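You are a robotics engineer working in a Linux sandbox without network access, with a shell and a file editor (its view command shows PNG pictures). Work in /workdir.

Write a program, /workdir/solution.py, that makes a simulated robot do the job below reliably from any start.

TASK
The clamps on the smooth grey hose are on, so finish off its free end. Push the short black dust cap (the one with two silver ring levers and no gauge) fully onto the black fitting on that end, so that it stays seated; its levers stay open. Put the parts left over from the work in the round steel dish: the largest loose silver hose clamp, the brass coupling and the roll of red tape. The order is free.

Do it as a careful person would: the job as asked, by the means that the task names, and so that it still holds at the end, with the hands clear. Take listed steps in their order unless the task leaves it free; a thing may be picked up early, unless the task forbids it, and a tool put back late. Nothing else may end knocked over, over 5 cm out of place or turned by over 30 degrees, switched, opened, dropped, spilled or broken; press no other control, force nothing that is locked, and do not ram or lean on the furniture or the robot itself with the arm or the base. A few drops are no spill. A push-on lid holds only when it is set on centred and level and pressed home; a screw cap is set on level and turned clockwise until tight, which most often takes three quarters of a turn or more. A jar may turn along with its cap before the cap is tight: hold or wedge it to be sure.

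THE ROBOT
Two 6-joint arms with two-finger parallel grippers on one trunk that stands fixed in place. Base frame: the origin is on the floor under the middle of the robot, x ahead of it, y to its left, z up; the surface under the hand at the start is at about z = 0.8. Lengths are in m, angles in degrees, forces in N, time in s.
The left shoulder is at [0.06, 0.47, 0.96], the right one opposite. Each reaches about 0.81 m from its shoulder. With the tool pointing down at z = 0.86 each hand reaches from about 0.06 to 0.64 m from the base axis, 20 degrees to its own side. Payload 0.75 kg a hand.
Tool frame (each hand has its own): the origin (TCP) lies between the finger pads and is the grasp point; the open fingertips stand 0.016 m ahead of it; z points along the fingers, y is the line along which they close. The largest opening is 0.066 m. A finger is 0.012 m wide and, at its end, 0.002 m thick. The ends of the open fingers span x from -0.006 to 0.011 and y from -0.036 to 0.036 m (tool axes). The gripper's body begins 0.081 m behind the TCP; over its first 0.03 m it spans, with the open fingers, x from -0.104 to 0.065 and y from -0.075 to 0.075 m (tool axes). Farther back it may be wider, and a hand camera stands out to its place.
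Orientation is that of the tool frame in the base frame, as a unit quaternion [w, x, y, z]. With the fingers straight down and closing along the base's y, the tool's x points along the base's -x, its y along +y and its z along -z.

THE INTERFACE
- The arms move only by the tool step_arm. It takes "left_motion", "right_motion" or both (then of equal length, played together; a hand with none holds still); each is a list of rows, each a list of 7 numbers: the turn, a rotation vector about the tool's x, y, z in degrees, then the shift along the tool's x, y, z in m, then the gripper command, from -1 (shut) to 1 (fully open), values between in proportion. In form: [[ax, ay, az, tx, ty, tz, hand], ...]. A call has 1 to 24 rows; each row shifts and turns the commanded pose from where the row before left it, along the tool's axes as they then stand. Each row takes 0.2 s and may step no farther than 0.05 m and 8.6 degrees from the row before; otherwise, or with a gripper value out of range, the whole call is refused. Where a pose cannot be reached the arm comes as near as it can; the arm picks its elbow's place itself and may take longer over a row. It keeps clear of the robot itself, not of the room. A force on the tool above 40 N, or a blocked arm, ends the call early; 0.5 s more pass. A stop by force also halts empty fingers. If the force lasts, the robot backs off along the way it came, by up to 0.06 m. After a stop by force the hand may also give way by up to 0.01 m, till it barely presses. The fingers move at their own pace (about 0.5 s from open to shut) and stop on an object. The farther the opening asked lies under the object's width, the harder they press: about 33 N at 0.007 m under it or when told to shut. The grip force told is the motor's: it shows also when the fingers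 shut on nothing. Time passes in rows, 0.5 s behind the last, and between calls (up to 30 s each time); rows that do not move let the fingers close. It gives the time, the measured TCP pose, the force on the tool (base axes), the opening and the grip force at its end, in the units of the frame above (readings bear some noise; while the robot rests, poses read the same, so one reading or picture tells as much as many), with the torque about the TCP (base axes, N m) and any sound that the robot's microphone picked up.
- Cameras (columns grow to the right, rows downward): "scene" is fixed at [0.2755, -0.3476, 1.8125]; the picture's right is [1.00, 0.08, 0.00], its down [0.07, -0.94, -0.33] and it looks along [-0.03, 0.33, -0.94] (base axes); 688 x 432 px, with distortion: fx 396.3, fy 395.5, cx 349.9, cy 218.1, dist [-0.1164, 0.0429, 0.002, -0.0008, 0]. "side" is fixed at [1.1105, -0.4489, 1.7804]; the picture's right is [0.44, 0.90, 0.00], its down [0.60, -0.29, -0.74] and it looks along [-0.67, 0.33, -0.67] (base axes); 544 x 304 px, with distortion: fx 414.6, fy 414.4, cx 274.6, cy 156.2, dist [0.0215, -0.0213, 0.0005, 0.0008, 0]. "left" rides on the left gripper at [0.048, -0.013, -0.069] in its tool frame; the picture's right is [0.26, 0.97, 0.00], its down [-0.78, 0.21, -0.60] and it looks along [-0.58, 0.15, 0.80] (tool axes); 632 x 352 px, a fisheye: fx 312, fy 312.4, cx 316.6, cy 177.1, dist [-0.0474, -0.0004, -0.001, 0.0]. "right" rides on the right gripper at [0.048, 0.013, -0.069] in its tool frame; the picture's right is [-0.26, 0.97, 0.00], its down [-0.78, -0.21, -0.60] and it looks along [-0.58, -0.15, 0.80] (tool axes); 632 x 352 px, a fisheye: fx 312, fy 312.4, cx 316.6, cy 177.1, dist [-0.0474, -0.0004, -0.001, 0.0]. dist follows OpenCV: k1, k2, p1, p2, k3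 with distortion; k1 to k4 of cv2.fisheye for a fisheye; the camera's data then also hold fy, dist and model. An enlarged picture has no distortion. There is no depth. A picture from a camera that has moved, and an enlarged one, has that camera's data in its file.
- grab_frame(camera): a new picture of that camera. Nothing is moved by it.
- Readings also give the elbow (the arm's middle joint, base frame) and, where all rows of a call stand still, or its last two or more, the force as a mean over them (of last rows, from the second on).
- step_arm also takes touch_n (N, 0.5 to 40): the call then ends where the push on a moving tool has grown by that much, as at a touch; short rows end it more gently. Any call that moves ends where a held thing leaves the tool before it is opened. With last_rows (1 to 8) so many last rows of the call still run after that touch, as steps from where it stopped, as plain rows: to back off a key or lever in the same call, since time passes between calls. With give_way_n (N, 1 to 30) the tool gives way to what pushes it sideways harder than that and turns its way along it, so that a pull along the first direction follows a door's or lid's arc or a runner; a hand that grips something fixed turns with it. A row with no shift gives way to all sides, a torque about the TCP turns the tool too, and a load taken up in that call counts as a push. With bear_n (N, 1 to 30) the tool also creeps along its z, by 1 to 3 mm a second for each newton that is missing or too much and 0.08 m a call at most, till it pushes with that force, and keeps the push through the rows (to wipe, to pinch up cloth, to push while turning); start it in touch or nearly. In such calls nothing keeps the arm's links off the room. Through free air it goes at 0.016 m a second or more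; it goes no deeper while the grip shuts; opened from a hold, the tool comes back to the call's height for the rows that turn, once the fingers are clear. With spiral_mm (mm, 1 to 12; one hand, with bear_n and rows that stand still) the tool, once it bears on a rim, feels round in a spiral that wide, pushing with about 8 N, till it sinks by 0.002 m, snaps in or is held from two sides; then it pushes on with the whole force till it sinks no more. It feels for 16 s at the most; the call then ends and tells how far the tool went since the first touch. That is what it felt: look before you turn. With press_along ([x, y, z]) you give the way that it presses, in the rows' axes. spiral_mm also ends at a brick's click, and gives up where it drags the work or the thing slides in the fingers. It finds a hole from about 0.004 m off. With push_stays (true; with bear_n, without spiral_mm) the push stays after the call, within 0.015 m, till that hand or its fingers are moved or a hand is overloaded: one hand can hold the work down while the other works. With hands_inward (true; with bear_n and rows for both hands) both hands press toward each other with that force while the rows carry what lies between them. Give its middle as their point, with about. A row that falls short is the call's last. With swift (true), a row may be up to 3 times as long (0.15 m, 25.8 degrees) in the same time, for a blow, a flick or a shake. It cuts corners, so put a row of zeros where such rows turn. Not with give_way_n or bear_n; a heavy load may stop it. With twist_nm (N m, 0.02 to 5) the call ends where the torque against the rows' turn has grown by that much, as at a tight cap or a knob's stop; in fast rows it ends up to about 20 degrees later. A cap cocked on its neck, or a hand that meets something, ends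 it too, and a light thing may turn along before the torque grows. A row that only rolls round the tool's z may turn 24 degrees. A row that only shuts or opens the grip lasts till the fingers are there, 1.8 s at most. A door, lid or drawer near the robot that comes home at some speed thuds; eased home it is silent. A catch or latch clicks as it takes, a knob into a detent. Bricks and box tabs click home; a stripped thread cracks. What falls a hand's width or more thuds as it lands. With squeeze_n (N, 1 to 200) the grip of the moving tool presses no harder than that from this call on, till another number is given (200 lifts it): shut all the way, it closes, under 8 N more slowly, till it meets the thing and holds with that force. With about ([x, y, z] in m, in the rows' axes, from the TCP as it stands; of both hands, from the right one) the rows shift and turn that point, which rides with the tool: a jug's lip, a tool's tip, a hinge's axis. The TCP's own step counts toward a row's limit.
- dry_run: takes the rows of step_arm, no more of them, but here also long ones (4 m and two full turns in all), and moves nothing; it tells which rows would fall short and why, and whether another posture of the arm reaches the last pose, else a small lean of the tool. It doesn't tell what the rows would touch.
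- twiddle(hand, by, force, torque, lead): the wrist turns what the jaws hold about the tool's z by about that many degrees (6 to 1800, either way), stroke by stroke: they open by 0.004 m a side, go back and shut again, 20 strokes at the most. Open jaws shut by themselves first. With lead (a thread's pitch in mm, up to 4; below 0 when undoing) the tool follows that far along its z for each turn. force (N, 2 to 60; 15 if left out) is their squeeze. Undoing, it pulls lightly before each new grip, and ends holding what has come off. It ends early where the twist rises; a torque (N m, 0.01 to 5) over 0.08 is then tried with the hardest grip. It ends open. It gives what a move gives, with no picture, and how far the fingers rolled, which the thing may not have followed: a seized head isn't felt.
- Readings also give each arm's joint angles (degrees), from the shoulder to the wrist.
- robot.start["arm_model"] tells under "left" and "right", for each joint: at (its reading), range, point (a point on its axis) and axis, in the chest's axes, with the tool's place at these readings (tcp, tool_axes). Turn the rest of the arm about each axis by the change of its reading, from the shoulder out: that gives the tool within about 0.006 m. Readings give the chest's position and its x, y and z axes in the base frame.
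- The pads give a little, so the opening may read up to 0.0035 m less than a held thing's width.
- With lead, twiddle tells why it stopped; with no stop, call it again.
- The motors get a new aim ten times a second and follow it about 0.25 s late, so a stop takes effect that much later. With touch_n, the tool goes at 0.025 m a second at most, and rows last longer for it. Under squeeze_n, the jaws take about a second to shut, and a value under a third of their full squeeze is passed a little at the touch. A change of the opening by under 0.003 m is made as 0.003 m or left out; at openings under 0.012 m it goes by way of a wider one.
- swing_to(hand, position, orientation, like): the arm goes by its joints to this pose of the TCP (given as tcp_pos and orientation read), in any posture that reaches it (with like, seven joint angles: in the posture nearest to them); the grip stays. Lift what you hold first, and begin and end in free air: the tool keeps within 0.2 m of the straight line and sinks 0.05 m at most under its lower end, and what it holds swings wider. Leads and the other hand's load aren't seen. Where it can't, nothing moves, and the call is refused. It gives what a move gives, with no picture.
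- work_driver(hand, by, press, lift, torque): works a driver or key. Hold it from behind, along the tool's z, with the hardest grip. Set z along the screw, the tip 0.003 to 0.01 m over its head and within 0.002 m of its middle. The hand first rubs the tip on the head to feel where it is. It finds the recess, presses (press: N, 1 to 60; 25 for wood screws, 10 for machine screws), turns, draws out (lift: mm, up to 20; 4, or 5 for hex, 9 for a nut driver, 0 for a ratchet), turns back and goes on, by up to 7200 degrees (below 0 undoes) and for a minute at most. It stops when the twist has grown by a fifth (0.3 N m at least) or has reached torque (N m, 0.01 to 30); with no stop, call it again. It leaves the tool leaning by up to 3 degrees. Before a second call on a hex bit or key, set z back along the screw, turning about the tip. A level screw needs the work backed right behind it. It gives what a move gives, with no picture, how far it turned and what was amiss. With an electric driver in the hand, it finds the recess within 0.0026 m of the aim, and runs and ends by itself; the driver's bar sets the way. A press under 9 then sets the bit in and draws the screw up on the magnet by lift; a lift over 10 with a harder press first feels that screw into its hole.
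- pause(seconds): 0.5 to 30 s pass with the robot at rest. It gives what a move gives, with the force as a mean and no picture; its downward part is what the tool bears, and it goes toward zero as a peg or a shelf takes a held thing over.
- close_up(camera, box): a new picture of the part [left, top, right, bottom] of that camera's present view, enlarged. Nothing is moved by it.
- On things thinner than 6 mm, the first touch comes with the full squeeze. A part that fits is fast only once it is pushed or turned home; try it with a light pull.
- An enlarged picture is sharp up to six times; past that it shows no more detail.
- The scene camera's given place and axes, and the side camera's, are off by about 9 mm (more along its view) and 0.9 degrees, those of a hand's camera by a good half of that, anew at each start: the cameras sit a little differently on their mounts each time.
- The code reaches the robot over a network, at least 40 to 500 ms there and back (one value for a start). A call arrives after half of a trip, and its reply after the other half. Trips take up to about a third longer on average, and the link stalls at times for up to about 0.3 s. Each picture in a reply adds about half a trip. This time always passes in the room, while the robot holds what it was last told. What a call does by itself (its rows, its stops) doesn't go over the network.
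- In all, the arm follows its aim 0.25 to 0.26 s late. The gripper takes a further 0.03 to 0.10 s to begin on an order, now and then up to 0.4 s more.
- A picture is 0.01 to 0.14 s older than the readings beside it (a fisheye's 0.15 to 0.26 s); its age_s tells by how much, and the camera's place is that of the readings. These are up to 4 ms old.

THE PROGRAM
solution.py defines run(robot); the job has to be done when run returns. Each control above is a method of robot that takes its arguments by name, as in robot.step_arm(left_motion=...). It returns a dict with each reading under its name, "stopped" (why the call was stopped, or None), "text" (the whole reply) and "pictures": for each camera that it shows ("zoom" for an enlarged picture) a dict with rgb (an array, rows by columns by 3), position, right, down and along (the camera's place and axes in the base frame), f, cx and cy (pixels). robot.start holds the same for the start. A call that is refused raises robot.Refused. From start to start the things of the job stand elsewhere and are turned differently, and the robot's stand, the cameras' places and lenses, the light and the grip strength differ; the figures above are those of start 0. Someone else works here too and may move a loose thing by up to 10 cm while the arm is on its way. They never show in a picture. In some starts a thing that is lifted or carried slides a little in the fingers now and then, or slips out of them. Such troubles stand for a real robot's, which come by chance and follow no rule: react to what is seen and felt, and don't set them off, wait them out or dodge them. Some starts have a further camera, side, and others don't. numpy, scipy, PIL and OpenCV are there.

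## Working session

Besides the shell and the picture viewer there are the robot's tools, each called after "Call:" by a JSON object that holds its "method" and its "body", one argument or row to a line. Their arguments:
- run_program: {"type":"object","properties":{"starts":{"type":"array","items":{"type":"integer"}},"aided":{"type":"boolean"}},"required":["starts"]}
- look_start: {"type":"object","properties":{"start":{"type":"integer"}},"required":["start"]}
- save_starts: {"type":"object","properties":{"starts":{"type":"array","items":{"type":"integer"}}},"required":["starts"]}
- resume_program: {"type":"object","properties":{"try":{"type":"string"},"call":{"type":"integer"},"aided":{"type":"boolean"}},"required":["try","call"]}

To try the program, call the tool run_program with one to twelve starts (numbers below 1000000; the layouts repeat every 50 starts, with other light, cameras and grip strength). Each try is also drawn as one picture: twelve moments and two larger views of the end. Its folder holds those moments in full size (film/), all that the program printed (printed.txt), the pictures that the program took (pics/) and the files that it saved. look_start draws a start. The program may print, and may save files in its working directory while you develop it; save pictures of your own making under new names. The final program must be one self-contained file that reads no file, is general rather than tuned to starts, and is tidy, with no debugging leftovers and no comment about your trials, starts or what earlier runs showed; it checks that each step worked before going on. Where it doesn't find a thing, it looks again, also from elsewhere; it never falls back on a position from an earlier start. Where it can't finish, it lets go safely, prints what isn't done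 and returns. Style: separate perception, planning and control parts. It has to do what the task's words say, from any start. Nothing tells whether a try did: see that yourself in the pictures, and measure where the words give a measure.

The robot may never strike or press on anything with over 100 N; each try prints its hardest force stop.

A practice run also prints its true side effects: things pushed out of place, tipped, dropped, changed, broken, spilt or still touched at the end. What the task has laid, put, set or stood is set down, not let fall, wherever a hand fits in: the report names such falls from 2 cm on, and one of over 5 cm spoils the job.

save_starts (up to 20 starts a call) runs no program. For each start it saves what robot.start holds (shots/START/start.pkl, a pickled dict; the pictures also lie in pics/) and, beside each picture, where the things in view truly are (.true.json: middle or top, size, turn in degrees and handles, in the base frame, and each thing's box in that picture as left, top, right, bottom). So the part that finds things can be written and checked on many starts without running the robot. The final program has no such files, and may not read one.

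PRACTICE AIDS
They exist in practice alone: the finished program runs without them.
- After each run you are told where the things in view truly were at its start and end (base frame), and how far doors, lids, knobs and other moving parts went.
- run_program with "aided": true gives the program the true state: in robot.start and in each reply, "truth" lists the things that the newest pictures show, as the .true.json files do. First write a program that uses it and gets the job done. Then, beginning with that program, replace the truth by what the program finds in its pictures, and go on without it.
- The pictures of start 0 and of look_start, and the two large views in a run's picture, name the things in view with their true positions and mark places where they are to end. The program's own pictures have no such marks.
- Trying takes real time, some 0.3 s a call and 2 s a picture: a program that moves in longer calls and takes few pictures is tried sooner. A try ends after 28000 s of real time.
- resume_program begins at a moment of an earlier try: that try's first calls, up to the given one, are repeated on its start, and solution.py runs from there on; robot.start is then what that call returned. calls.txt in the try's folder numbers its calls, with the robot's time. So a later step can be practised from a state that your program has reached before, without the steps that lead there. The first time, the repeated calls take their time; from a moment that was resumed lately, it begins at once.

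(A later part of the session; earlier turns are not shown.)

```bash
cd /workdir; cat src/50_control.py src/55_sight.py
```

```text
# ---------------------------------------------------------------------------
# Control: the arms and cameras
# ---------------------------------------------------------------------------

FULL_OPENING = 0.066


class Mishap(Exception):
    """A step did not work out."""


@dataclass
class Load:
    """What a hand holds: its pose in the tool frame, its width, and the hand poses that it was brought by."""

    kind: Kind
    held: Pose
    width: float
    trail: list


class Arm:
    """What is known of one arm: its readings, the pose that it was last told, its load and where its camera sits."""

    def __init__(self, name, start):
        self.name = name
        self.side = 1 if name == "left" else -1
        chest = Pose(start["chest position"], np.transpose(start["chest axes"]))
        self.linkage = Linkage(start["arm_model"][name], chest)
        self.shoulder = chest((0.06, 0.47 * self.side, 0))
        self.opening, self.load = FULL_OPENING, None
        self.read(start)
        self.aim = self.pose
        self.mount = self.pose.inv() @ View(start["pictures"][name]).pose
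        self.mount_error = Pose()

    def read(self, reply):
        w, x, y, z = reply[self.name + "_orientation"]
        self.pose = Pose(reply[self.name + "_tcp_pos"], Rotation.from_quat([x, y, z, w]).as_matrix())
        self.width = reply[self.name + "_gripper_width"]
        self.joints = np.array(reply[self.name + "_joint angles"])[Linkage.TURNING]

    def strain(self):
        return self.linkage.strain(self.joints, self.pose, self.aim)

    def carried(self):
        return self.pose @ self.load.held

    def fingers(self):
        return [(part, self.pose) for part in fingers_model(self.width)]

    def row(self, a, b):
        step = (a.inv() @ b).vector()
        return [*np.degrees(step[3:]).tolist(), *step[:3].tolist(), 2 * self.opening / FULL_OPENING - 1]


def shares(start, goal, pace):
    """Even shares of a way, in steps of at most the pace and of what a row may turn."""
    distance, angle = start.gap_to(goal)
    count = max(1, int(np.ceil(max(distance / pace, angle / 8.0))))
    return np.arange(1, count + 1) / count


def eased(start, goal):
    """A few small steps to the goal, and a rest there."""
    count = max(3, len(shares(start, goal, 0.015)))
    return [start.toward(goal, (i + 1) / count) for i in range(count)] + [goal] * 2


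class Rig:
    """The robot's arms, cameras and microphone, in the base frame."""

    def __init__(self, robot):
        self.robot = robot
        self.left, self.right = Arm("left", robot.start), Arm("right", robot.start)
        self.arms = {"left": self.left, "right": self.right}
        self.sounds = []

    def other(self, arm):
        return self.left if arm is self.right else self.right

    def ask(self, control, **arguments):
        reply = getattr(self.robot, control)(**arguments)
        self.sounds += re.findall("[a-z]+", str(reply.get("heard", "")))
        if "left_tcp_pos" in reply:
            for arm in self.arms.values():
                arm.read(reply)
        return reply

    def play(self, paths, **options):
        """Plays a list of poses for each of the arms given; tells why the robot stopped, if it did."""
        count = max(len(path) for path in paths.values())
        for first in range(0, count, 24):
            motions, ends = {}, {}
            for arm, path in paths.items():
                poses = [arm.aim] + (path + path[-1:] * count)[first:min(first + 24, count)]
                motions[arm.name + "_motion"] = [arm.row(a, b) for a, b in zip(poses, poses[1:])]
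                ends[arm] = poses[-1]
            reply = self.ask("step_arm", **motions, **options)
            short = reply["stopped"] or "out of reach" in reply["text"]
            for arm in paths:
                arm.aim = arm.pose if short else ends[arm]
            if short:
                return reply["stopped"]
        return None

    def follow(self, paths, **options):
        """Plays paths that nothing should stop, and checks that the hands still have their loads."""
        stopped = self.play(paths, **options)
        for arm in self.arms.values():
            if arm.load and arm.width < 0.5 * arm.load.width:
                name, arm.load = arm.load.kind.name, None
                raise Mishap(f"the {name} slipped out of the {arm.name} hand")
        if stopped:
            raise Mishap(stopped)

    def move(self, arm, *goals, pace=0.035):
        starts = (arm.aim, *goals)
        self.follow({arm: [a.toward(b, share) for a, b in zip(starts, goals) for share in shares(a, b, pace)]})

    def travel(self, goals):
        """Takes arms through free air to their goals, minding which way the wrists turn."""
        paths = {}
        for arm, goal in goals.items():
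            marks = [swing(arm, arm.aim, goal, share) for share in (0, 0.5, 1)]
            count = 2 * max(len(shares(a, b, 0.035)) for a, b in zip(marks, marks[1:])) + 1
            paths[arm] = [swing(arm, arm.aim, goal, (i + 1) / count) for i in range(count)]
        self.follow(paths)

    def lead(self, arm, goal, within=0.002, tries=5):
        """Leads the soft arm on, by what it still lacks, until it reads the goal."""
        for attempt in range(tries):
            distance, angle = arm.pose.gap_to(goal)
            if distance < within and angle < 1.5:
                return
            step = arm.pose.toward(goal, 1.0 if attempt == 0 or distance > 0.005 else 0.7)
            aim = Pose(arm.aim.p + step.p - arm.pose.p, step.R @ arm.pose.R.T @ arm.aim.R)
            ahead, turned = goal.gap_to(aim)
            self.move(arm, goal.toward(aim, min(1.0, 0.035 / (ahead + 1e-9), 8 / (turned + 1e-9))), pace=0.012)

    def set_opening(self, arm, opening):
        if opening != arm.opening:
            arm.opening = float(opening)
            self.follow({arm: [arm.aim] * 3})

    def placed(self, view, camera):
        """Corrects a view's pose for how a hand's camera really sits."""
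        if camera in self.arms:
            arm = self.arms[camera]
            view.pose = arm.pose @ arm.mount_error.inv() @ arm.pose.inv() @ view.pose
        return view

    def lens(self, camera):
        """The camera's whole view as it stands now, without a new picture."""
        view = View(self.robot.start["pictures"][camera])
        if camera in self.arms:
            view.pose = self.arms[camera].pose @ self.arms[camera].mount
        return self.placed(view, camera)

    def fixed_cameras(self):
        return [camera for camera in ("scene", "side") if camera in self.robot.start["pictures"]]

    def picture(self, camera):
        return self.placed(View(self.ask("grab_frame", camera=camera)["pictures"][camera]), camera)

    def close_up(self, camera, points):
        """An enlargement of the square round these points, moved to lie within the camera's picture."""
        lens = self.lens(camera)
        size = np.array([lens.width, lens.height])
        pixels = np.clip(lens.project(points), 0, size)
        low, high = pixels.min(0), pixels.max(0)
        half = int(np.clip((high - low).max() / 2, 30, size.min() // 2))
        u, v = np.clip(np.round((low + high) / 2), half, size - half).astype(int).tolist()
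        reply = self.ask("close_up", camera=camera, box=[u - half, v - half, u + half, v + half])
        return self.placed(View(reply["pictures"]["zoom"]), camera)


# ---------------------------------------------------------------------------
# Control: looking, and keeping track of where things lie
# ---------------------------------------------------------------------------

class Sight:
    """Takes pictures and keeps the last seen pose of each thing on the bench."""

    TILES = [((0.16, y, BENCH), (0.68, y + 0.46, BENCH)) for y in (-0.46, -0.21, 0.04)]

    def __init__(self, rig):
        self.rig = rig
        self.places = {}

    def calibrate(self, arm):
        """Finds how the hand's camera sits, by the fingers in its picture."""
        view = self.rig.picture(arm.name)
        fitter = Fitter(fingers_model(arm.width), EdgeImage(view, grey_plane(view)), arm.pose,
                        (4, 3, 4.5, 0.5, 0.5, 0.5))
        seen, score = fitter.solve(8)
        if score > 0.2:
            arm.mount_error = arm.mount_error @ arm.pose.inv() @ seen

    def possible(self, kind, points):
        """Whether the thing, still to be dealt with, may be at these points."""
        left, right = (apart(points, arm.shoulder) for arm in (self.rig.left, self.rig.right))
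        if kind is FITTING:
            return right < 0.58
        outside = apart(points, self.places[DISH].p) > 0.07 if kind is not DISH and DISH in self.places else True
        return (np.minimum(left, right) < 0.7) & outside

    def search(self, tops, kinds):
        """Enters the best match of each kind in these top views; gives the kinds not found."""
        for kind in kinds:
            pose, score = max((top.find(kind.looks, partial(self.possible, kind)) for top in tops), key=lambda f: f[1])
            self.places.pop(kind, None)
            if score >= kind.least_match:
                self.places[kind] = pose @ kind.rest
        return [kind for kind in kinds if kind not in self.places]

    def survey(self, camera, kinds):
        """Searches the whole bench with a fixed camera."""
        tops = [TopView(self.rig.close_up(camera, list(product(*zip(low, high)))), low, high)
                for low, high in self.TILES]
        return self.search(tops, kinds)

    def top_view(self, arm, middle, radius):
        hidden = [(pose @ part.pose)(part.corners) for part, pose in arm.fingers() if isinstance(part, Prism)]
        return TopView(self.rig.picture(arm.name), middle - radius, middle + radius, hidden)

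    def spot(self, arm, kind):
        """Finds a thing with a hand's camera near where it was last seen, and its neighbours with it."""
        last = self.places[kind]
        top = self.top_view(arm, last.p, 0.22)

        def near(other, radius):
            pose, score = top.find(other.looks, lambda points: self.possible(other, points)
                                   & (apart(points, self.places[other].p) < radius))
            return pose @ other.rest if score >= other.least_match else None

        found = near(kind, 0.15)
        if found is None:
            raise Mishap(f"the {kind.name} is not where it was seen")
        shift = (found.p - last.p) * (1, 1, 0) * (apart(found.p, last.p) < 0.045)
        self.places = {other: pose.shifted(shift) for other, pose in self.places.items()}
        for other in (CAP, *LEFTOVERS):
            if other is not kind and other in self.places and apart(self.places[other].p, found.p) < 0.14:
                self.places[other] = near(other, 0.05) or self.places[other]
        self.places[kind] = found

    def fit(self, arm, kind, guess, spreads, holder=None, others=()):
        """The pose of a thing near a guess, from an enlarged picture; a holder's fingers are fitted along."""
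        parts = kind.parts + (fingers_model(holder.width, holder.load.held.inv()) if holder else [])
        others = arm.fingers() + [(part, pose) for other, pose in others for part in other.parts]
        for widening in (1, 2):
            spreads = widening * np.array(spreads, float)
            points = guess(Outline(parts, guess, self.rig.lens(arm.name), others).points)[::5]
            if len(points) < 5:
                break
            margin = ball(np.zeros(3), (4 + 1.5 * spreads[:3].max()) * MM)
            view = self.rig.close_up(arm.name, np.concatenate(points[:, None] + margin))
            fitter = Fitter(parts, EdgeImage(view, kind.plane(view)), guess, spreads, others)
            pose, score = fitter.solve(blur=max(1.0, spreads[:3].max() / 6))
            if score >= kind.least_fit:
                return pose
        raise Mishap(f"the {arm.name} hand lost sight of the {kind.name}")

    def refit_load(self, arm, spreads, others=()):
        """Looks how the load sits in the fingers now."""
        arm.load.held = arm.pose.inv() @ self.fit(arm, arm.load.kind, arm.carried(), spreads, others=others)

    def obstacles(self, but):
        cylinders = [kind.cylinders(pose) for kind, pose in self.places.items() if kind is not but]
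        return np.concatenate([np.zeros((0, 4))] + cylinders)
```

```bash
cd /workdir; cat src/60_handling.py src/70_capping.py exp/m1.py
```

```text
# ---------------------------------------------------------------------------
# Control: taking things and setting them down
# ---------------------------------------------------------------------------

CARRY_HEIGHT = BENCH + 0.115
SLOTS = {COUPLING: mm(20, 28, 0), CLAMP: mm(22, -30, 0), TAPE: mm(-27, 0, 0)}


class Handler:
    """Finds loose things, takes them off the bench and sets them down."""

    def __init__(self, rig, sight):
        self.rig, self.sight = rig, sight
        self.contents = {}
        self.corners = []

    def rise(self, arm):
        """Draws the hand back along its fingers, and up to where it may travel."""
        if arm.pose.p[2] < CARRY_HEIGHT - 0.02:
            clear = backed(arm.aim, 0.045)
            high = clear.shifted(max(CARRY_HEIGHT - clear.p[2], 0) * UP)
            self.rig.move(arm, within_reach(arm, clear), within_reach(arm, high), pace=0.018)

    def park(self, *arms):
        away = [arm for arm in arms if arm.aim.gap_to(parked(arm))[0] > 0.03]
        for arm in away:
            self.rise(arm)
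        if away:
            self.rig.travel({arm: parked(arm) for arm in away})

    def look_round(self, wanted, optional=()):
        """Surveys the bench; what is wanted and not seen is looked for again from elsewhere."""
        rig, sight = self.rig, self.sight
        self.park(*(arm for arm in rig.arms.values() if not arm.load or arm.load.kind is not CAP))
        missing = [kind for kind in KINDS if kind in wanted or kind in optional]
        for camera in rig.fixed_cameras():
            missing = [kind for kind in sight.survey(camera, missing) if kind in wanted] if missing else []
        for arm, y in product(rig.arms.values(), (0.28, 0.08)):
            if missing and not arm.load:
                middle = np.array([0.4, y * arm.side, BENCH])
                rig.set_opening(arm, FULL_OPENING)
                rig.travel({arm: lookout(arm, middle, 0.09, 0.26)})
                missing = sight.search([sight.top_view(arm, middle, 0.3)], missing)
                self.park(arm)
        self.corners += [pose.p for pose in sight.places.values()]

    def inspect(self, arm, kind):
        """Goes and looks where exactly a thing lies."""
        if kind not in self.sight.places:
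            raise Mishap(f"the {kind.name} was not found")
        self.rise(arm)
        self.rig.set_opening(arm, FULL_OPENING)
        point = self.sight.places[kind].p
        # The hose ends beside a wall, so the hand keeps back from there.
        goal = lookout(arm, point + mm(0, 10, 0), 0.12) if kind is FITTING else lookout(arm, point)
        self.rig.travel({arm: goal})
        self.sight.spot(arm, kind)

    def plan(self, arm, kind, grip):
        return plan_hold(arm, grip, self.sight.places[kind], self.sight.obstacles(but=kind))

    def close_on(self, arm, kind, grip, hold):
        """Comes down on a thing in stages, looking at each, and shuts the fingers on it."""
        pose = self.sight.places[kind]
        for height, spread, tilt in ((0.03, 8, 4), (0.01, 3, 2), (0.0, 3, 2)):
            pose = self.sight.fit(arm, kind, pose, (spread,) * 3 + (tilt, tilt, kind.yaw_spread * tilt / 4))
            self.rig.lead(arm, backed(pose @ hold, height))
        self.rig.set_opening(arm, 0)
        if not grip.widths[0] < arm.width < grip.widths[1]:
            self.rig.set_opening(arm, grip.opening)
            raise Mishap(f"the {arm.name} hand missed the {kind.name}")
        arm.load = Load(kind, arm.pose.inv() @ pose, arm.width, [arm.pose])

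    def take(self, arm, kind, grip, hold):
        self.rig.set_opening(arm, grip.opening)
        self.rig.travel({arm: within_reach(arm, backed(self.sight.places[kind] @ hold, 0.065))})
        self.close_on(arm, kind, grip, hold)
        del self.sight.places[kind]
        self.rise(arm)

    def let_go(self, arm, wider):
        width, arm.load = arm.load.width, None
        self.rig.set_opening(arm, min(width + wider, FULL_OPENING))

    def set_down(self, arm, goal, wider=0.014):
        """Lowers the load until it rests, and leaves it there; gives its pose."""
        self.rig.travel({arm: within_reach(arm, goal.shifted(0.065 * UP))})
        self.rig.lead(arm, goal.shifted(0.02 * UP), 0.003, 3)
        self.rig.lead(arm, goal, 0.003, 3)
        if arm.pose.p[2] > goal.p[2] + 0.025:
            raise Mishap(f"something is under the {arm.load.kind.name}")
        pose = arm.carried()
        self.let_go(arm, wider)
        self.rise(arm)
        return pose

    def put_on_bench(self, arm, goal):
        kind = arm.load.kind
        pose = self.set_down(arm, goal)
        self.sight.places[kind] = frame(np.r_[pose.p[:2], BENCH], pose.R[:, 0] * (1, 1, 0)) @ kind.rest

    def fetch(self, arm, kind, grip):
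        """Gets a thing into this hand; where it lies badly for that, the other hand first sets it elsewhere."""
        helper = self.rig.other(arm)
        if kind not in self.sight.places:
            raise Mishap(f"the {kind.name} was not found")
        for _ in range(4):
            direct = self.plan(arm, kind, grip)
            worker = arm if direct or not self.plan(helper, kind, GRIPS[kind]) else helper
            self.park(self.rig.other(worker))
            self.inspect(worker, kind)
            hold = self.plan(arm, kind, grip) if worker is arm else None
            if hold:
                return self.take(arm, kind, grip, hold)
            hold = self.plan(worker, kind, GRIPS[kind])
            if hold:
                self.take(worker, kind, GRIPS[kind], hold)
                goal = plan_relay(worker, arm, worker.load, grip, self.corners, self.sight.obstacles(but=kind))
                if goal is None:
                    raise Mishap(f"there is no room to pass the {kind.name} on")
                self.put_on_bench(worker, goal.shifted(-0.002 * UP))
        raise Mishap(f"the {kind.name} is out of reach")

    def find_dish(self, arm):
        """Carries the load to the dish and looks where that stands now."""
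        sight = self.sight
        for _ in range(3):
            if DISH in sight.places:
                self.rig.travel({arm: lookout(arm, sight.places[DISH].p, 0.025, 0.15)})
                with suppress(Mishap):
                    sight.places[DISH] = sight.fit(arm, DISH, sight.places[DISH], (18, 18, 6, 2, 2, 1),
                                                   others=[(arm.load.kind, arm.carried())])
                    return sight.places[DISH]
            self.look_round([DISH])
        raise Mishap("the dish was not found")

    def stow(self, kind):
        """Puts a leftover in the dish."""
        arm = self.rig.left
        self.fetch(arm, kind, GRIPS[kind])
        dish = self.find_dish(arm)
        contents = np.concatenate([np.zeros((0, 4))] + [other.cylinders(pose) for other, pose in self.contents.items()])
        goal = plan_drop(arm, arm.load, dish, contents, SLOTS[kind])
        if goal is None:
            raise Mishap("the dish is out of reach")
        self.contents[kind] = self.set_down(arm, goal, 0.01).shifted(-dish.p)


# ---------------------------------------------------------------------------
# Control: pushing the cap onto the hose's fitting
# ---------------------------------------------------------------------------

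class Capper:
    """The right hand lifts the hose's end and watches; the left pushes the cap onto it."""

    APPROACH_GAPS = mm(28, 21, 15, 10, 6, 3)
    ENTRY_GAPS = mm(-1, -5, -11, -16, -21, -25)
    FORCES = (8, 15, 20, 24, 27, 30, 36, 42)

    def __init__(self, rig, sight, handler):
        self.rig, self.sight, self.handler = rig, sight, handler
        self.left, self.right = rig.left, rig.right
        self.link = Pose()
        self.slack = {}

    def snapped(self):
        """Whether the cap was heard to snap home, and not to pop off since."""
        return [sound for sound in self.rig.sounds if sound in ("snap", "pop")][-1:] == ["snap"]

    def hand_over(self):
        """Takes the cap up with the right hand and passes it, closed end first, to the left."""
        rig, sight, left, right = self.rig, self.sight, self.left, self.right
        self.handler.fetch(right, CAP, HANDOVER_GRIP)
        goal = MEETING @ right.load.held.inv()
        rig.travel({right: goal.turned(turn(MEETING.R[:, 0], np.degrees(np.arcsin(goal.R[2, 1]))), MEETING.p)})
        sight.refit_load(right, (3, 3, 3, 4, 4, 4))
        cap = right.carried()
        upright, flat = laying_flat(left, end_on(cap))
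        rig.set_opening(left, FULL_OPENING)
        rig.travel({left: upright})
        rig.move(left, flat, backed(end_on(cap), 0.09))
        for back, spread, tilt in ((0.045, 10, 5), (0.015, 4, 3), (0.0, 3, 2)):
            cap = sight.fit(left, CAP, cap, (spread,) * 3 + (tilt,) * 3, holder=right)
            rig.lead(left, backed(end_on(cap), back))
        rig.set_opening(left, 0)
        if not HANDOVER_GRIP.widths[0] < left.width < HANDOVER_GRIP.widths[1]:
            raise Mishap("the left hand missed the cap")
        left.load = Load(CAP, left.pose.inv() @ cap, left.width, right.load.trail)
        self.handler.let_go(right, 0.022)
        rig.move(right, backed(right.pose, 0.10), pace=0.015)
        rig.move(left, backed(left.aim, 0.12))
        sight.refit_load(left, (2, 2, 2, 3, 3, 3))

    def take_hose(self):
        self.handler.inspect(self.right, FITTING)
        hand = self.sight.places[FITTING] @ HOSE_HOLD
        self.rig.set_opening(self.right, HOSE_GRIP.opening)
        self.rig.travel({self.right: within_reach(self.right, hand.shifted(mm(-60, 40, 110)))})
        self.rig.move(self.right, within_reach(self.right, hand.shifted(mm(-10, 15, 60))))
        self.handler.close_on(self.right, FITTING, HOSE_GRIP, HOSE_HOLD)
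        self.sight.refit_load(self.right, (3, 3, 3, 8, 8, 6))

    def draw_hose(self):
        right = self.right
        for goal in plan_draw(self.left, right.pose, right.carried()):
            right.load.trail.append(goal)
            self.rig.lead(right, goal, 0.005)
            self.sight.refit_load(right, (3, 3, 3, 8, 8, 6))

    def measure(self, spread=3, refit=False):
        """The plug's and the cap's poses as the right hand's camera has them, and the cap's mouth from the tip."""
        left, right = self.left, self.right
        cap = self.sight.fit(right, CAP, self.link @ left.carried(), (spread,) * 3 + (1 + spread / 2.5,) * 3,
                             holder=left, others=[(FITTING, right.carried())])
        self.link = cap @ left.carried().inv()
        if refit:
            self.sight.refit_load(right, (1, 1, 1, 2, 2, 2), [(CAP, cap)])
        return right.carried(), cap, right.carried().inv()(cap.p)

    def advance(self, gap, plug, cap, mouth):
        """Moves the cap on to this gap, steering it onto the plug's axis while it is still off the plug."""
        steering = 0.9 * (mouth[0] > -0.003)
        shift = plug.R @ ((gap, 0, 0) - mouth * (1, steering, steering))
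        goal, back = self.left.aim, self.link.R.T
        if gap >= 0.015:
            goal = goal.turned(back @ turn_onto(cap.R[:, 0], -plug.R[:, 0]) @ back.T, self.left.carried().p)
        self.rig.follow({self.left: eased(self.left.aim, goal.shifted(back @ shift))})

    def insert(self):
        """Brings the cap over the plug in one run forward, as the joints stick where they turn back."""
        left, plug = self.left, self.right.carried()
        self.rig.move(left, self.link.inv() @ facing(plug, 0.075) @ left.load.held.inv())
        self.rig.lead(left, self.link.inv() @ facing(plug, 0.042) @ left.load.held.inv(), 0.004, 2)
        plug, cap, mouth = self.measure(10)
        for step, gap in enumerate(self.APPROACH_GAPS):
            self.advance(gap, plug, cap, mouth)
            plug, cap, mouth = self.measure(refit=step == 2)
        for _ in range(3):
            if np.hypot(*mouth[1:]) > 0.0012 and mouth[0] > 0.001:
                self.advance(mouth[0] - 0.0007, plug, cap, mouth)
                plug, cap, mouth = self.measure()
        for gap in self.ENTRY_GAPS:
            if mouth[0] > -0.018:
                self.slack = {arm: arm.strain() for arm in (left, self.right)}
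            self.advance(gap, plug, cap, mouth)
            plug, cap, mouth = self.measure(refit=gap in self.ENTRY_GAPS[1::2])
            if mouth[0] > gap + 0.008:
                return False
        return True

    def bear(self, force):
        """Strains both arms' joints so that cap and plug bear on each other along their axis."""
        paths = {}
        for arm, middle, share in ((self.left, (-0.85, 0.1), (1, 1, 1, 0.5, 0.5, 0.5)),
                                   (self.right, (-1.4, -0.3), (1, 0.4, 0.7, 1, 1, 1))):
            part, strain = arm.carried(), self.slack[arm] * (1, 0, 0, 1, 0.3, 1)
            strain[1:3] = middle
            strain += arm.linkage.strain_for(arm.joints, force * part.R[:, 0], part.p - arm.pose.p) * share
            paths[arm] = eased(arm.aim, arm.linkage.strained(arm.joints, arm.pose, strain))
        self.rig.play(paths)

    def press_home(self):
        for force in self.FORCES:
            if not self.snapped():
                self.bear(force)
        self.bear(0)
        return self.snapped()

    def part_hands(self):
        """Takes the plug straight back from the left hand, which would sag if it moved first, and then that hand."""
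        left, right = self.left, self.right
        if right.load:
            self.rig.move(right, right.aim.shifted(-0.04 * right.carried().R[:, 0] + 0.012 * UP), pace=0.008)
        self.rig.move(left, backed(left.aim, 0.02).shifted(0.02 * UP), backed(left.aim, 0.12), pace=0.02)

    def lay_hose_back(self):
        right = self.right
        rest, *trail = right.load.trail
        for goal in reversed(trail[:2]):
            self.rig.lead(right, goal, 0.005, 2)
        self.rig.lead(right, rest.shifted(0.001 * UP), 0.003, 4)
        self.handler.let_go(right, 0.022)
        self.leave_hose()

    def leave_hose(self):
        clear = backed(self.right.aim, 0.065)
        self.rig.move(self.right, within_reach(self.right, clear), pace=0.015)
        self.rig.move(self.right, within_reach(self.right, clear.shifted(mm(-80, 30, 50))))

    def stand_left_up(self):
        """Brings the left hand back to pointing down."""
        if lean(self.left.pose) > 45:
            upright, flat = laying_flat(self.left, self.left.pose)
            self.rig.move(self.left, flat, upright)

    def fit_cap(self):
        if not self.left.load:
            self.hand_over()
        self.take_hose()
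        self.draw_hose()
        for _ in range(4):
            if self.insert() and self.press_home():
                break
            self.part_hands()
            self.rig.lead(self.right, self.right.load.trail[-1], 0.005)
            self.sight.refit_load(self.right, (3, 3, 3, 8, 8, 6))
        else:
            raise Mishap("the cap did not go home")
        self.handler.let_go(self.left, FULL_OPENING)
        self.part_hands()
        self.lay_hose_back()
        self.stand_left_up()


def run(robot):
    rig = Rig(robot); sight = Sight(rig); handler = Handler(rig, sight); capper = Capper(rig, sight, handler)
    for arm in rig.arms.values(): sight.calibrate(arm)
    handler.look_round(KINDS)
    for kind in LEFTOVERS:
        handler.stow(kind)
    capper.fit_cap()
    handler.park(rig.left, rig.right)
```

```bash
cd /workdir; cat src/20_fit.py src/30_models.py
```

```text
# ---------------------------------------------------------------------------
# Perception: fitting solid models to the edges in a picture
# ---------------------------------------------------------------------------

EDGE_STEP = 0.7 * MM


def spaced(a, b):
    count = max(1, int(round(np.linalg.norm(b - a) / EDGE_STEP)))
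    return a + (b - a) * ((np.arange(count) + 0.5) / count)[:, None]


class Lathe:
    """A turned solid about x. Its profile runs anticlockwise through (x, radius[, crease weight]), in mm."""

    CELL = 0.1 * MM
    MARCH = np.r_[0.5, 1, np.arange(2, 20, 1.5), np.arange(20, 70, 3)] * MM

    def __init__(self, profile, pose=Pose(), weight=1.0):
        self.pose, self.weight = pose, weight
        self.corners = np.array([p[:2] for p in profile], float) * MM
        self.creases = [p[2] if len(p) > 2 else 0.0 for p in profile]
        run = np.roll(self.corners, -1, 0) - self.corners
        self.normals = unit(np.column_stack([run[:, 1], -run[:, 0]]))
        self.low = np.array([self.corners[:, 0].min() - 2 * self.CELL, 0.0])
        cells = np.round((self.corners - self.low) / self.CELL).astype(np.int32)
        self.section = np.zeros(cells.max(0)[::-1] + 3, np.uint8)
        cv2.fillPoly(self.section, [cells], 1)
        self.section = cv2.erode(self.section, np.ones((3, 3), np.uint8)) > 0

    def curves(self, eye):
        """Yields (name, points, tangents, weight) of outlines and creases as seen from the eye."""
        off_axis, toward = np.hypot(eye[1], eye[2]), np.arctan2(eye[2], eye[1])
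        for i, (x, r) in enumerate(self.corners):
            before, after = self.normals[i - 1], self.normals[i]
            if r > 0:
                phi = np.linspace(0, 2 * np.pi, max(12, int(2 * np.pi * r / EDGE_STEP)), endpoint=False)
                look = np.array([np.full_like(phi, eye[0] - x), off_axis * np.cos(phi - toward) - r])
                front_a, front_b = before @ look > 0, after @ look > 0
                convex = before[0] * after[1] - before[1] * after[0] > 0
                weight = np.where(front_a & front_b, self.creases[i], (front_a != front_b) * convex)
                keep, c, s = weight > 0, np.cos(phi), np.sin(phi)
                yield ((i, 0), np.column_stack([np.full_like(phi, x), r * c, r * s])[keep],
                       np.column_stack([0 * c, -s, c])[keep], weight[keep])
            if after[1] > 0.05:
                cosine = (r - after[0] * (eye[0] - x) / after[1]) / max(off_axis, 1e-9)
                x2, r2 = self.corners[(i + 1) % len(self.corners)]
                for side in (1, -1) if abs(cosine) < 1 else ():
                    phi = toward + side * np.arccos(cosine)
                    a, b = (np.array([u, v * np.cos(phi), v * np.sin(phi)]) for u, v in ((x, r), (x2, r2)))
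                    points = spaced(a, b)
                    yield (i, side), points, np.tile(unit(b - a), (len(points), 1)), np.ones(len(points))

    def hides(self, points, eye):
        steps = points[:, None] + unit(eye - points)[:, None] * self.MARCH[:, None]
        column = np.round((steps[..., 0] - self.low[0]) / self.CELL).astype(int)
        row = np.round(np.hypot(steps[..., 1], steps[..., 2]) / self.CELL).astype(int)
        rows, columns = self.section.shape
        return self.section[np.minimum(row, rows - 1), np.clip(column, 0, columns - 1)].any(1)


class Prism:
    """A convex solid between two like polygons (mm); without ends, the edges of the first give no outline."""

    def __init__(self, first, second, pose=Pose(), weight=1.0, crease=0.0, ends=True):
        self.pose, self.weight, self.crease = pose, weight, crease
        n = len(first)
        self.corners = np.array([*first, *second], float) * MM
        faces = [[i, (i + 1) % n, (i + 1) % n + n, i + n] for i in range(n)] + [range(n), range(n, 2 * n)]
        self.middles = np.array([self.corners[list(face)].mean(0) for face in faces])
        normals = np.array([np.linalg.svd(self.corners[list(face)] - middle)[2][2]
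                            for face, middle in zip(faces, self.middles)])
        self.normals = normals * np.sign(np.sum(normals * (self.middles - self.corners.mean(0)), 1))[:, None]
        self.edges = [(i, i + n, (i - 1) % n, i) for i in range(n)]
        self.edges += [(i + n, (i + 1) % n + n, i, n + 1) for i in range(n)]
        self.edges += [(i, (i + 1) % n, i, n) for i in range(n) if ends]

    def curves(self, eye):
        front = np.sum(self.normals * (eye - self.middles), 1) > 0
        for i, (a, b, face_a, face_b) in enumerate(self.edges):
            weight = self.crease if front[face_a] and front[face_b] else float(front[face_a] != front[face_b])
            if weight:
                points = spaced(self.corners[a], self.corners[b])
                tangents = np.tile(unit(self.corners[b] - self.corners[a]), (len(points), 1))
                yield (i, 0), points, tangents, np.full(len(points), weight)

    def hides(self, points, eye, margin=-0.15 * MM):
        limits = np.sum(self.normals * self.middles, 1) + margin
        height, rate = points @ self.normals.T - limits, (eye - points) @ self.normals.T
        crossing = -height / np.where(np.abs(rate) < 1e-12, 1e-12, rate)
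        enter = np.where(rate < 0, crossing, 0.0).max(1)
        leave = np.where(rate >= 0, crossing, 1.0).min(1)
        return np.maximum(enter, 0.0) < leave


class Marks:
    """Straight edges (mm) that hide nothing."""

    def __init__(self, lines, pose=Pose(), weight=1.0):
        self.pose, self.weight = pose, weight
        self.lines = np.array(lines, float) * MM

    def curves(self, eye):
        for i, (a, b) in enumerate(self.lines):
            points = spaced(a, b)
            yield (i, 0), points, np.tile(unit(b - a), (len(points), 1)), np.ones(len(points))

    def hides(self, points, eye):
        return np.zeros(len(points), bool)


def block(low, high, pose=Pose(), **options):
    corners = [(low[0], low[1]), (high[0], low[1]), (high[0], high[1]), (low[0], high[1])]
    return Prism([(*c, low[2]) for c in corners], [(*c, high[2]) for c in corners], pose, **options)


def disc(x0, x1, radius, pose=Pose(), crease=0.0, weight=1.0):
    return Lathe([(x1, 0), (x1, radius, crease), (x0, radius, crease), (x0, 0)], pose, weight)


def upright_at(x, y, z=0.0):
    """The pose that stands a lathe's axis along z, at a place given in mm."""
    return frame(mm(x, y, z), UP, (1, 0, 0))


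class Outline:
    """The edge points of a model at a pose that a view should show, in the model's frame."""

    def __init__(self, parts, pose, view, others=()):
        eye = pose.inv()(view.pose.p)
        self.names, chunks = [], []
        for k, part in enumerate(parts):
            for name, points, tangents, weight in part.curves(part.pose.inv()(eye)) if part.weight else ():
                chunks.append(np.column_stack([part.pose(points), tangents @ part.pose.R.T, weight * part.weight,
                                               np.full(len(points), len(self.names))]))
                self.names.append((k, *name))
        table = np.concatenate(chunks)
        table = table[view.shows(view.project(pose(table[:, :3])), 4)]
        for part, where in [(part, pose) for part in parts] + list(others):
            inward = (where @ part.pose).inv()
            table = table[~part.hides((inward @ pose)(table[:, :3]), inward(view.pose.p))]
        self.points, self.tangents = table[:, :3], table[:, 3:6]
        self.weights, self.curve = table[:, 6], table[:, 7].astype(int)

    def in_picture(self, pose, view):
        """The pixels of the points, and the unit normals of the edges there."""
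        pixels = view.project(pose(self.points))
        along = unit(view.project(pose(self.points + 0.1 * MM * self.tangents)) - pixels)
        return pixels, np.column_stack([-along[:, 1], along[:, 0]])


class EdgeImage:
    """Gradients of a view at several scales, in units of the picture's usual contrast."""

    def __init__(self, view, plane):
        self.view, self.plane, self.cache = view, plane, {}

    def gradient(self, sigma):
        sigma = 2 ** (round(2 * np.log2(max(sigma, 1.0))) / 2)
        if sigma not in self.cache:
            smooth = cv2.GaussianBlur(self.plane, (0, 0), sigma)
            g = np.dstack([cv2.Sobel(smooth, cv2.CV_32F, 1, 0), cv2.Sobel(smooth, cv2.CV_32F, 0, 1)])
            self.cache[sigma] = g / max(float(np.median(np.linalg.norm(g, axis=2))), 1e-3)
        return self.cache[sigma]

    def direction_field(self, sigma, blur):
        """Thinned edges as doubled-angle vectors, spread by the blur."""
        g = self.gradient(sigma)
        size = np.linalg.norm(g, axis=2) + 1e-6
        grid = np.dstack(np.meshgrid(np.arange(size.shape[1]), np.arange(size.shape[0])))
        step = g / size[..., None]
        crest = (size >= sample(size, grid + step)) & (size > sample(size, grid - step))
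        strength = crest * size ** 2 / (size ** 2 + 6.0)
        c, s = step[..., 0], step[..., 1]
        field = np.dstack([strength * (c * c - s * s), strength * 2 * c * s]).astype(np.float32)
        return cv2.GaussianBlur(field, (0, 0), blur) * np.float32(2.5 * blur)

    def match(self, outline, pose, reach):
        """For each outline point: its pixel and normal, the pixels to the likeliest edge, and that edge's worth."""
        pixels, normals = outline.in_picture(pose, self.view)
        scale = self.scale(pose(outline.points.mean(0)))
        span = max(reach * scale, 2.0)
        offsets = np.linspace(-span, span, 2 * int(min(np.ceil(span * 1.5), 24)) + 1)
        g = sample(self.gradient(max(0.1 * MM * scale, span / 14)),
                   pixels[:, None] + offsets[:, None] * normals[:, None])
        across = np.einsum("nkc,nc->nk", g, normals)
        aslant = np.abs(g[..., 0] * normals[:, 1:] - g[..., 1] * normals[:, :1])
        total, count = np.stack([across, aslant]), np.ones((len(pixels), 1))
        pooled = total.copy()
        for k in (1, 2):
            near = ((outline.curve[k:] == outline.curve[:-k])
                    & (np.linalg.norm(outline.points[k:] - outline.points[:-k], axis=1) < 3 * EDGE_STEP))[:, None]
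            pooled[:, k:] += total[:, :-k] * near
            pooled[:, :-k] += total[:, k:] * near
            count[k:] += near
            count[:-k] += near
        across, aslant = np.abs(pooled[0]) / count, pooled[1] / count
        worth = np.maximum(across - aslant, 0) / (across + 1.5)
        worth[:, 1:-1] *= (across[:, 1:-1] >= across[:, :-2]) & (across[:, 1:-1] > across[:, 2:])
        best = 1 + np.argmax((worth * np.exp(-(offsets / span) ** 2))[:, 1:-1], 1)
        rows = np.arange(len(best))
        a, b, c = (across[rows, best + k] for k in (-1, 0, 1))
        fraction = np.clip(0.5 * (a - c) / np.minimum(a - 2 * b + c, -1e-6), -0.5, 0.5)
        return pixels, normals, offsets[best] + fraction * (offsets[1] - offsets[0]), worth[rows, best]

    def scale(self, point):
        """Pixels per metre at a point."""
        return self.view.f[0] / np.linalg.norm(point - self.view.pose.p)


class Fitter:
    """Finds the pose of a model in a picture, near a guess with the given spreads (mm, degrees; model axes)."""

    def __init__(self, parts, image, guess, spreads, others=()):
        self.parts, self.image, self.guess, self.others = parts, image, guess, others
        self.spreads = np.r_[np.array(spreads[:3]) * MM, np.radians(spreads[3:])]

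    def outline(self, pose):
        return Outline(self.parts, pose, self.image.view, self.others)

    def stray(self, pose):
        return (self.guess.inv() @ pose).vector() / self.spreads

    def refine(self, pose, reaches):
        """Pulls the pose onto edges within shrinking reaches (mm); gives it with the share of edges met."""
        view, score = self.image.view, 0.0
        for reach in reaches:
            outline = self.outline(pose)
            if len(outline.points) < 20:
                return pose, 0.0
            scale = self.image.scale(pose(outline.points.mean(0)))
            for _ in range(3):
                pixels, normals, offsets, worth = self.image.match(outline, pose, reach * MM)
                nudged = [pose @ Pose.from_vector(1e-5 * axis) for axis in np.eye(6)]
                rates = np.column_stack([np.sum((view.project(p(outline.points)) - pixels) * normals, 1)
                                         for p in nudged]) / 1e-5
                noise, step = max(0.3 * reach * MM * scale, 0.6), np.zeros(6)
                for _ in range(4):
                    weights = worth * outline.weights / (1 + ((offsets - rates @ step) / noise) ** 2) ** 2
                    weighted = rates.T * weights / (4 * noise ** 2)
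                    step = np.linalg.solve(weighted @ rates + np.diag(self.spreads ** -2.0),
                                           weighted @ offsets - self.stray(pose) / self.spreads)
                pose = pose @ Pose.from_vector(step)
            met = worth * np.exp(-((offsets - rates @ step) / max(0.25 * MM * scale, 1.0)) ** 2)
            score = float(met @ outline.weights / outline.weights.sum())
        return pose, score

    def rough(self, count, blur):
        """The likeliest poses of a sweep over the spreads, judged by blurred edges (mm)."""
        view, rng = self.image.view, np.random.default_rng(0)
        outline = self.outline(self.guess)
        if len(outline.points) < 20:
            return []
        middle = self.guess(outline.points.mean(0))
        scale, sight = self.image.scale(middle), unit(middle - view.pose.p)
        field = self.image.direction_field(0.25 * blur * MM * scale, max(blur * MM * scale, 1.0))
        reach = 2.5 * self.spreads[:3].max() * scale
        steps = np.linspace(-reach, reach, 2 * int(min(reach / (blur * MM * scale), 20) + 1) + 1)
        shifts = np.stack(np.meshgrid(steps, steps), -1).reshape(-1, 2)
        across = view.rays(view.project(middle) + shifts) * np.linalg.norm(middle - view.pose.p)
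        moves = view.pose.p + across - middle
        penalty = 0.004 * np.sum((moves @ self.guess.R / self.spreads[:3]) ** 2, 1)
        depth_spread = np.linalg.norm(sight @ self.guess.R * self.spreads[:3])
        few = slice(None, None, max(1, len(outline.points) // 220))
        found = []
        for trial in range(60):
            jitter = rng.normal(size=4) * (trial > 0)
            pose = (self.guess @ Pose.from_vector(np.r_[0, 0, 0, jitter[1:] * self.spreads[3:]])).shifted(
                sight * jitter[0] * depth_spread)
            pixels, normals = (a[few] for a in outline.in_picture(pose, view))
            c, s = normals.T
            doubled = np.column_stack([c * c - s * s, 2 * c * s]) * outline.weights[few, None]
            scores = np.einsum("snc,nc->s", sample(field, shifts[:, None] + pixels), doubled)
            scores = scores / outline.weights[few].sum() - penalty
            best = int(np.argmax(scores))
            found.append((scores[best], pose.shifted(moves[best])))
        return [pose for _, pose in sorted(found, key=lambda f: -f[0])[:count]]

    def solve(self, count=6, blur=1.0):
        """The best pose and its score."""
        starts = [self.guess] + self.rough(count, blur)
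        results = [self.refine(pose, (2.5 * blur, 1.3 * blur, 0.7)) for pose in starts]
        pose, _ = max(results, key=lambda r: r[1] - 0.002 * np.sum(self.stray(r[0]) ** 2))
        return self.refine(pose, (0.7, 0.45))


# ---------------------------------------------------------------------------
# Perception: the shapes of the things (mm)
# ---------------------------------------------------------------------------

def cap_model():
    """Origin in the middle of the mouth, x out of it, the open levers along y."""
    parts = [Lathe([(0, 13.45, 0.6), (0, 17.5), (-0.2, 17.85, 0.5), (-0.5, 18), (-34, 18), (-36, 17.1, 0.5),
                    (-37, 14.9), (-37, 0), (-27.3, 0), (-27.3, 12.3), (-1.85, 12.3)]),
             block((-48, -1.2, -8.4), (-37, 1.2, 8.4), weight=0.7)]
    bar = [(-1.55, -3.5), (-1, -4.1), (1, -4.1), (1.55, -3.5), (1.55, 3.5), (1, 4.1), (-1, 4.1), (-1.55, 3.5)]
    wire = [(0.65 * np.cos(a), 8 + 0.65 * np.sin(a)) for a in np.radians(np.arange(0, 360, 60))]
    for side in (Pose(), Pose(R=turn((1, 0, 0), 180))):
        parts += [block((-17.4, 16.6, 5.3), (-4.5, 25.1, 7.6), side, weight=0.7),
                  block((-17.4, 16.6, -7.6), (-4.5, 25.1, -5.3), side, weight=0.7),
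                  disc(-8.7, 8.7, 1.0, side @ upright_at(-11, 20.55), crease=1.0, weight=2.0),
                  disc(-4.6, 4.6, 4.95, side @ upright_at(-14.15, 23.3), crease=0.3),
                  Prism([(0, *p) for p in bar], [(39.1, *p) for p in bar],
                        side @ frame(mm(-6.8, 21.3, 0), heading(50.1)), ends=False),
                  Lathe(wire, side @ upright_at(22.9, 44.7), weight=0.6)]
    return parts


def fitting_model():
    """Origin at the plug's tip, x out of it; with the two clamps and the hose's end."""
    parts = [Lathe([(0, 8.1, 0.7), (0, 10.8, 0.5), (-3, 12.05), (-8.45, 12.05, 0.7), (-10.4, 10.1), (-12.4, 9.1),
                    (-14.4, 9.1), (-16.4, 10.1), (-18.4, 12.05, 0.6), (-25.9, 12.05, 0.4), (-27, 14.3),
                    (-29.7, 15.45), (-30.8, 15.45), (-33.5, 14.3), (-34.7, 11.5), (-34.7, 11.2), (-68, 11.2),
                    (-68, 0), (-20, 0), (-20, 8.1)]),
             Lathe([(-35.3, 11.2), (-35.3, 11.95, 1.0), (-46.6, 11.95, 1.0), (-46.6, 11.2)], weight=1.3),
             Lathe([(-50.7, 9), (-50.7, 13.6, 1.0), (-61.8, 13.6, 1.0), (-61.8, 9)], Pose(mm(0, 1.65, -0.5)))]
    for roll, x, y in ((-14, -56.3, 19.5), (-105, -41, 17.2)):
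        screw = Pose(R=turn((1, 0, 0), roll)) @ upright_at(x, y)
        parts += [disc(8.2, 13.8, 4.5, screw, crease=0.5, weight=0.7), disc(-6.7, 8.2, 4.4, screw, weight=0.5)]
    return parts


def tape_model():
    """Like the other loose things, it has its origin on the bench under its middle."""
    return [Lathe([(19, 17.1, 1.0), (19, 20.2, 1.0), (19, 31, 0.8), (0, 31), (0, 17.1)], upright_at(0, 0))]


def coupling_model():
    """The hull of its two nuts, along x."""
    hexagon = [(15.5 * np.cos(a), 13.5 + 15.9 * np.sin(a)) for a in np.radians(np.arange(0, 360, 60))]
    return [Prism([(-25.5, *p) for p in hexagon], [(25.5, *p) for p in hexagon])]


def clamp_model():
    """The screw lies on the side of x."""
    screw = frame(mm(24, 0, 5.5), (0, 1, 0))
    return [Lathe([(11, 19.2, 1.0), (11, 20, 1.0), (0, 20), (0, 19.2)], upright_at(0, 0)),
            disc(-8, 8, 4.6, screw, crease=0.5), disc(12, 18, 4.3, screw, crease=0.5)]


def dish_model():
    return [Lathe([(42, 73.5), (42, 75), (0, 66), (0, 0), (11, 0), (11, 63.5, 1.0)], upright_at(0, 0))]


def fingers_model(opening, pose=Pose(), weight=1.0):
    """Both fingers, in the tool frame."""
    parts = []
    for s in (1, -1):
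        at = pose @ Pose((0, s * opening / 2, 0))
        root = [(-23.4, s * 5.4, -42), (18.7, s * 5.4, -42), (18.7, s * 26.8, -42), (-23.4, s * 26.8, -42)]
        tip = [(-3.2, 0, 17), (6.8, 0, 17), (6.8, s * 2, 17), (-3.2, s * 2, 17)]
        window = [((0.8, s * 1.6, -1), (x, s * 5, -38)) for x in (-12, 8.3)]
        parts += [Prism(root, tip, at, weight, crease=0.3, ends=False), Marks(window, at, weight),
                  disc(5.4, 28, 12, at @ frame(mm(20, 0, -59), (0, s, 0)), weight=0),
                  block((-28, s * 5.6, -70), (20, s * 28, -42), at, weight=0)]
    return parts
```

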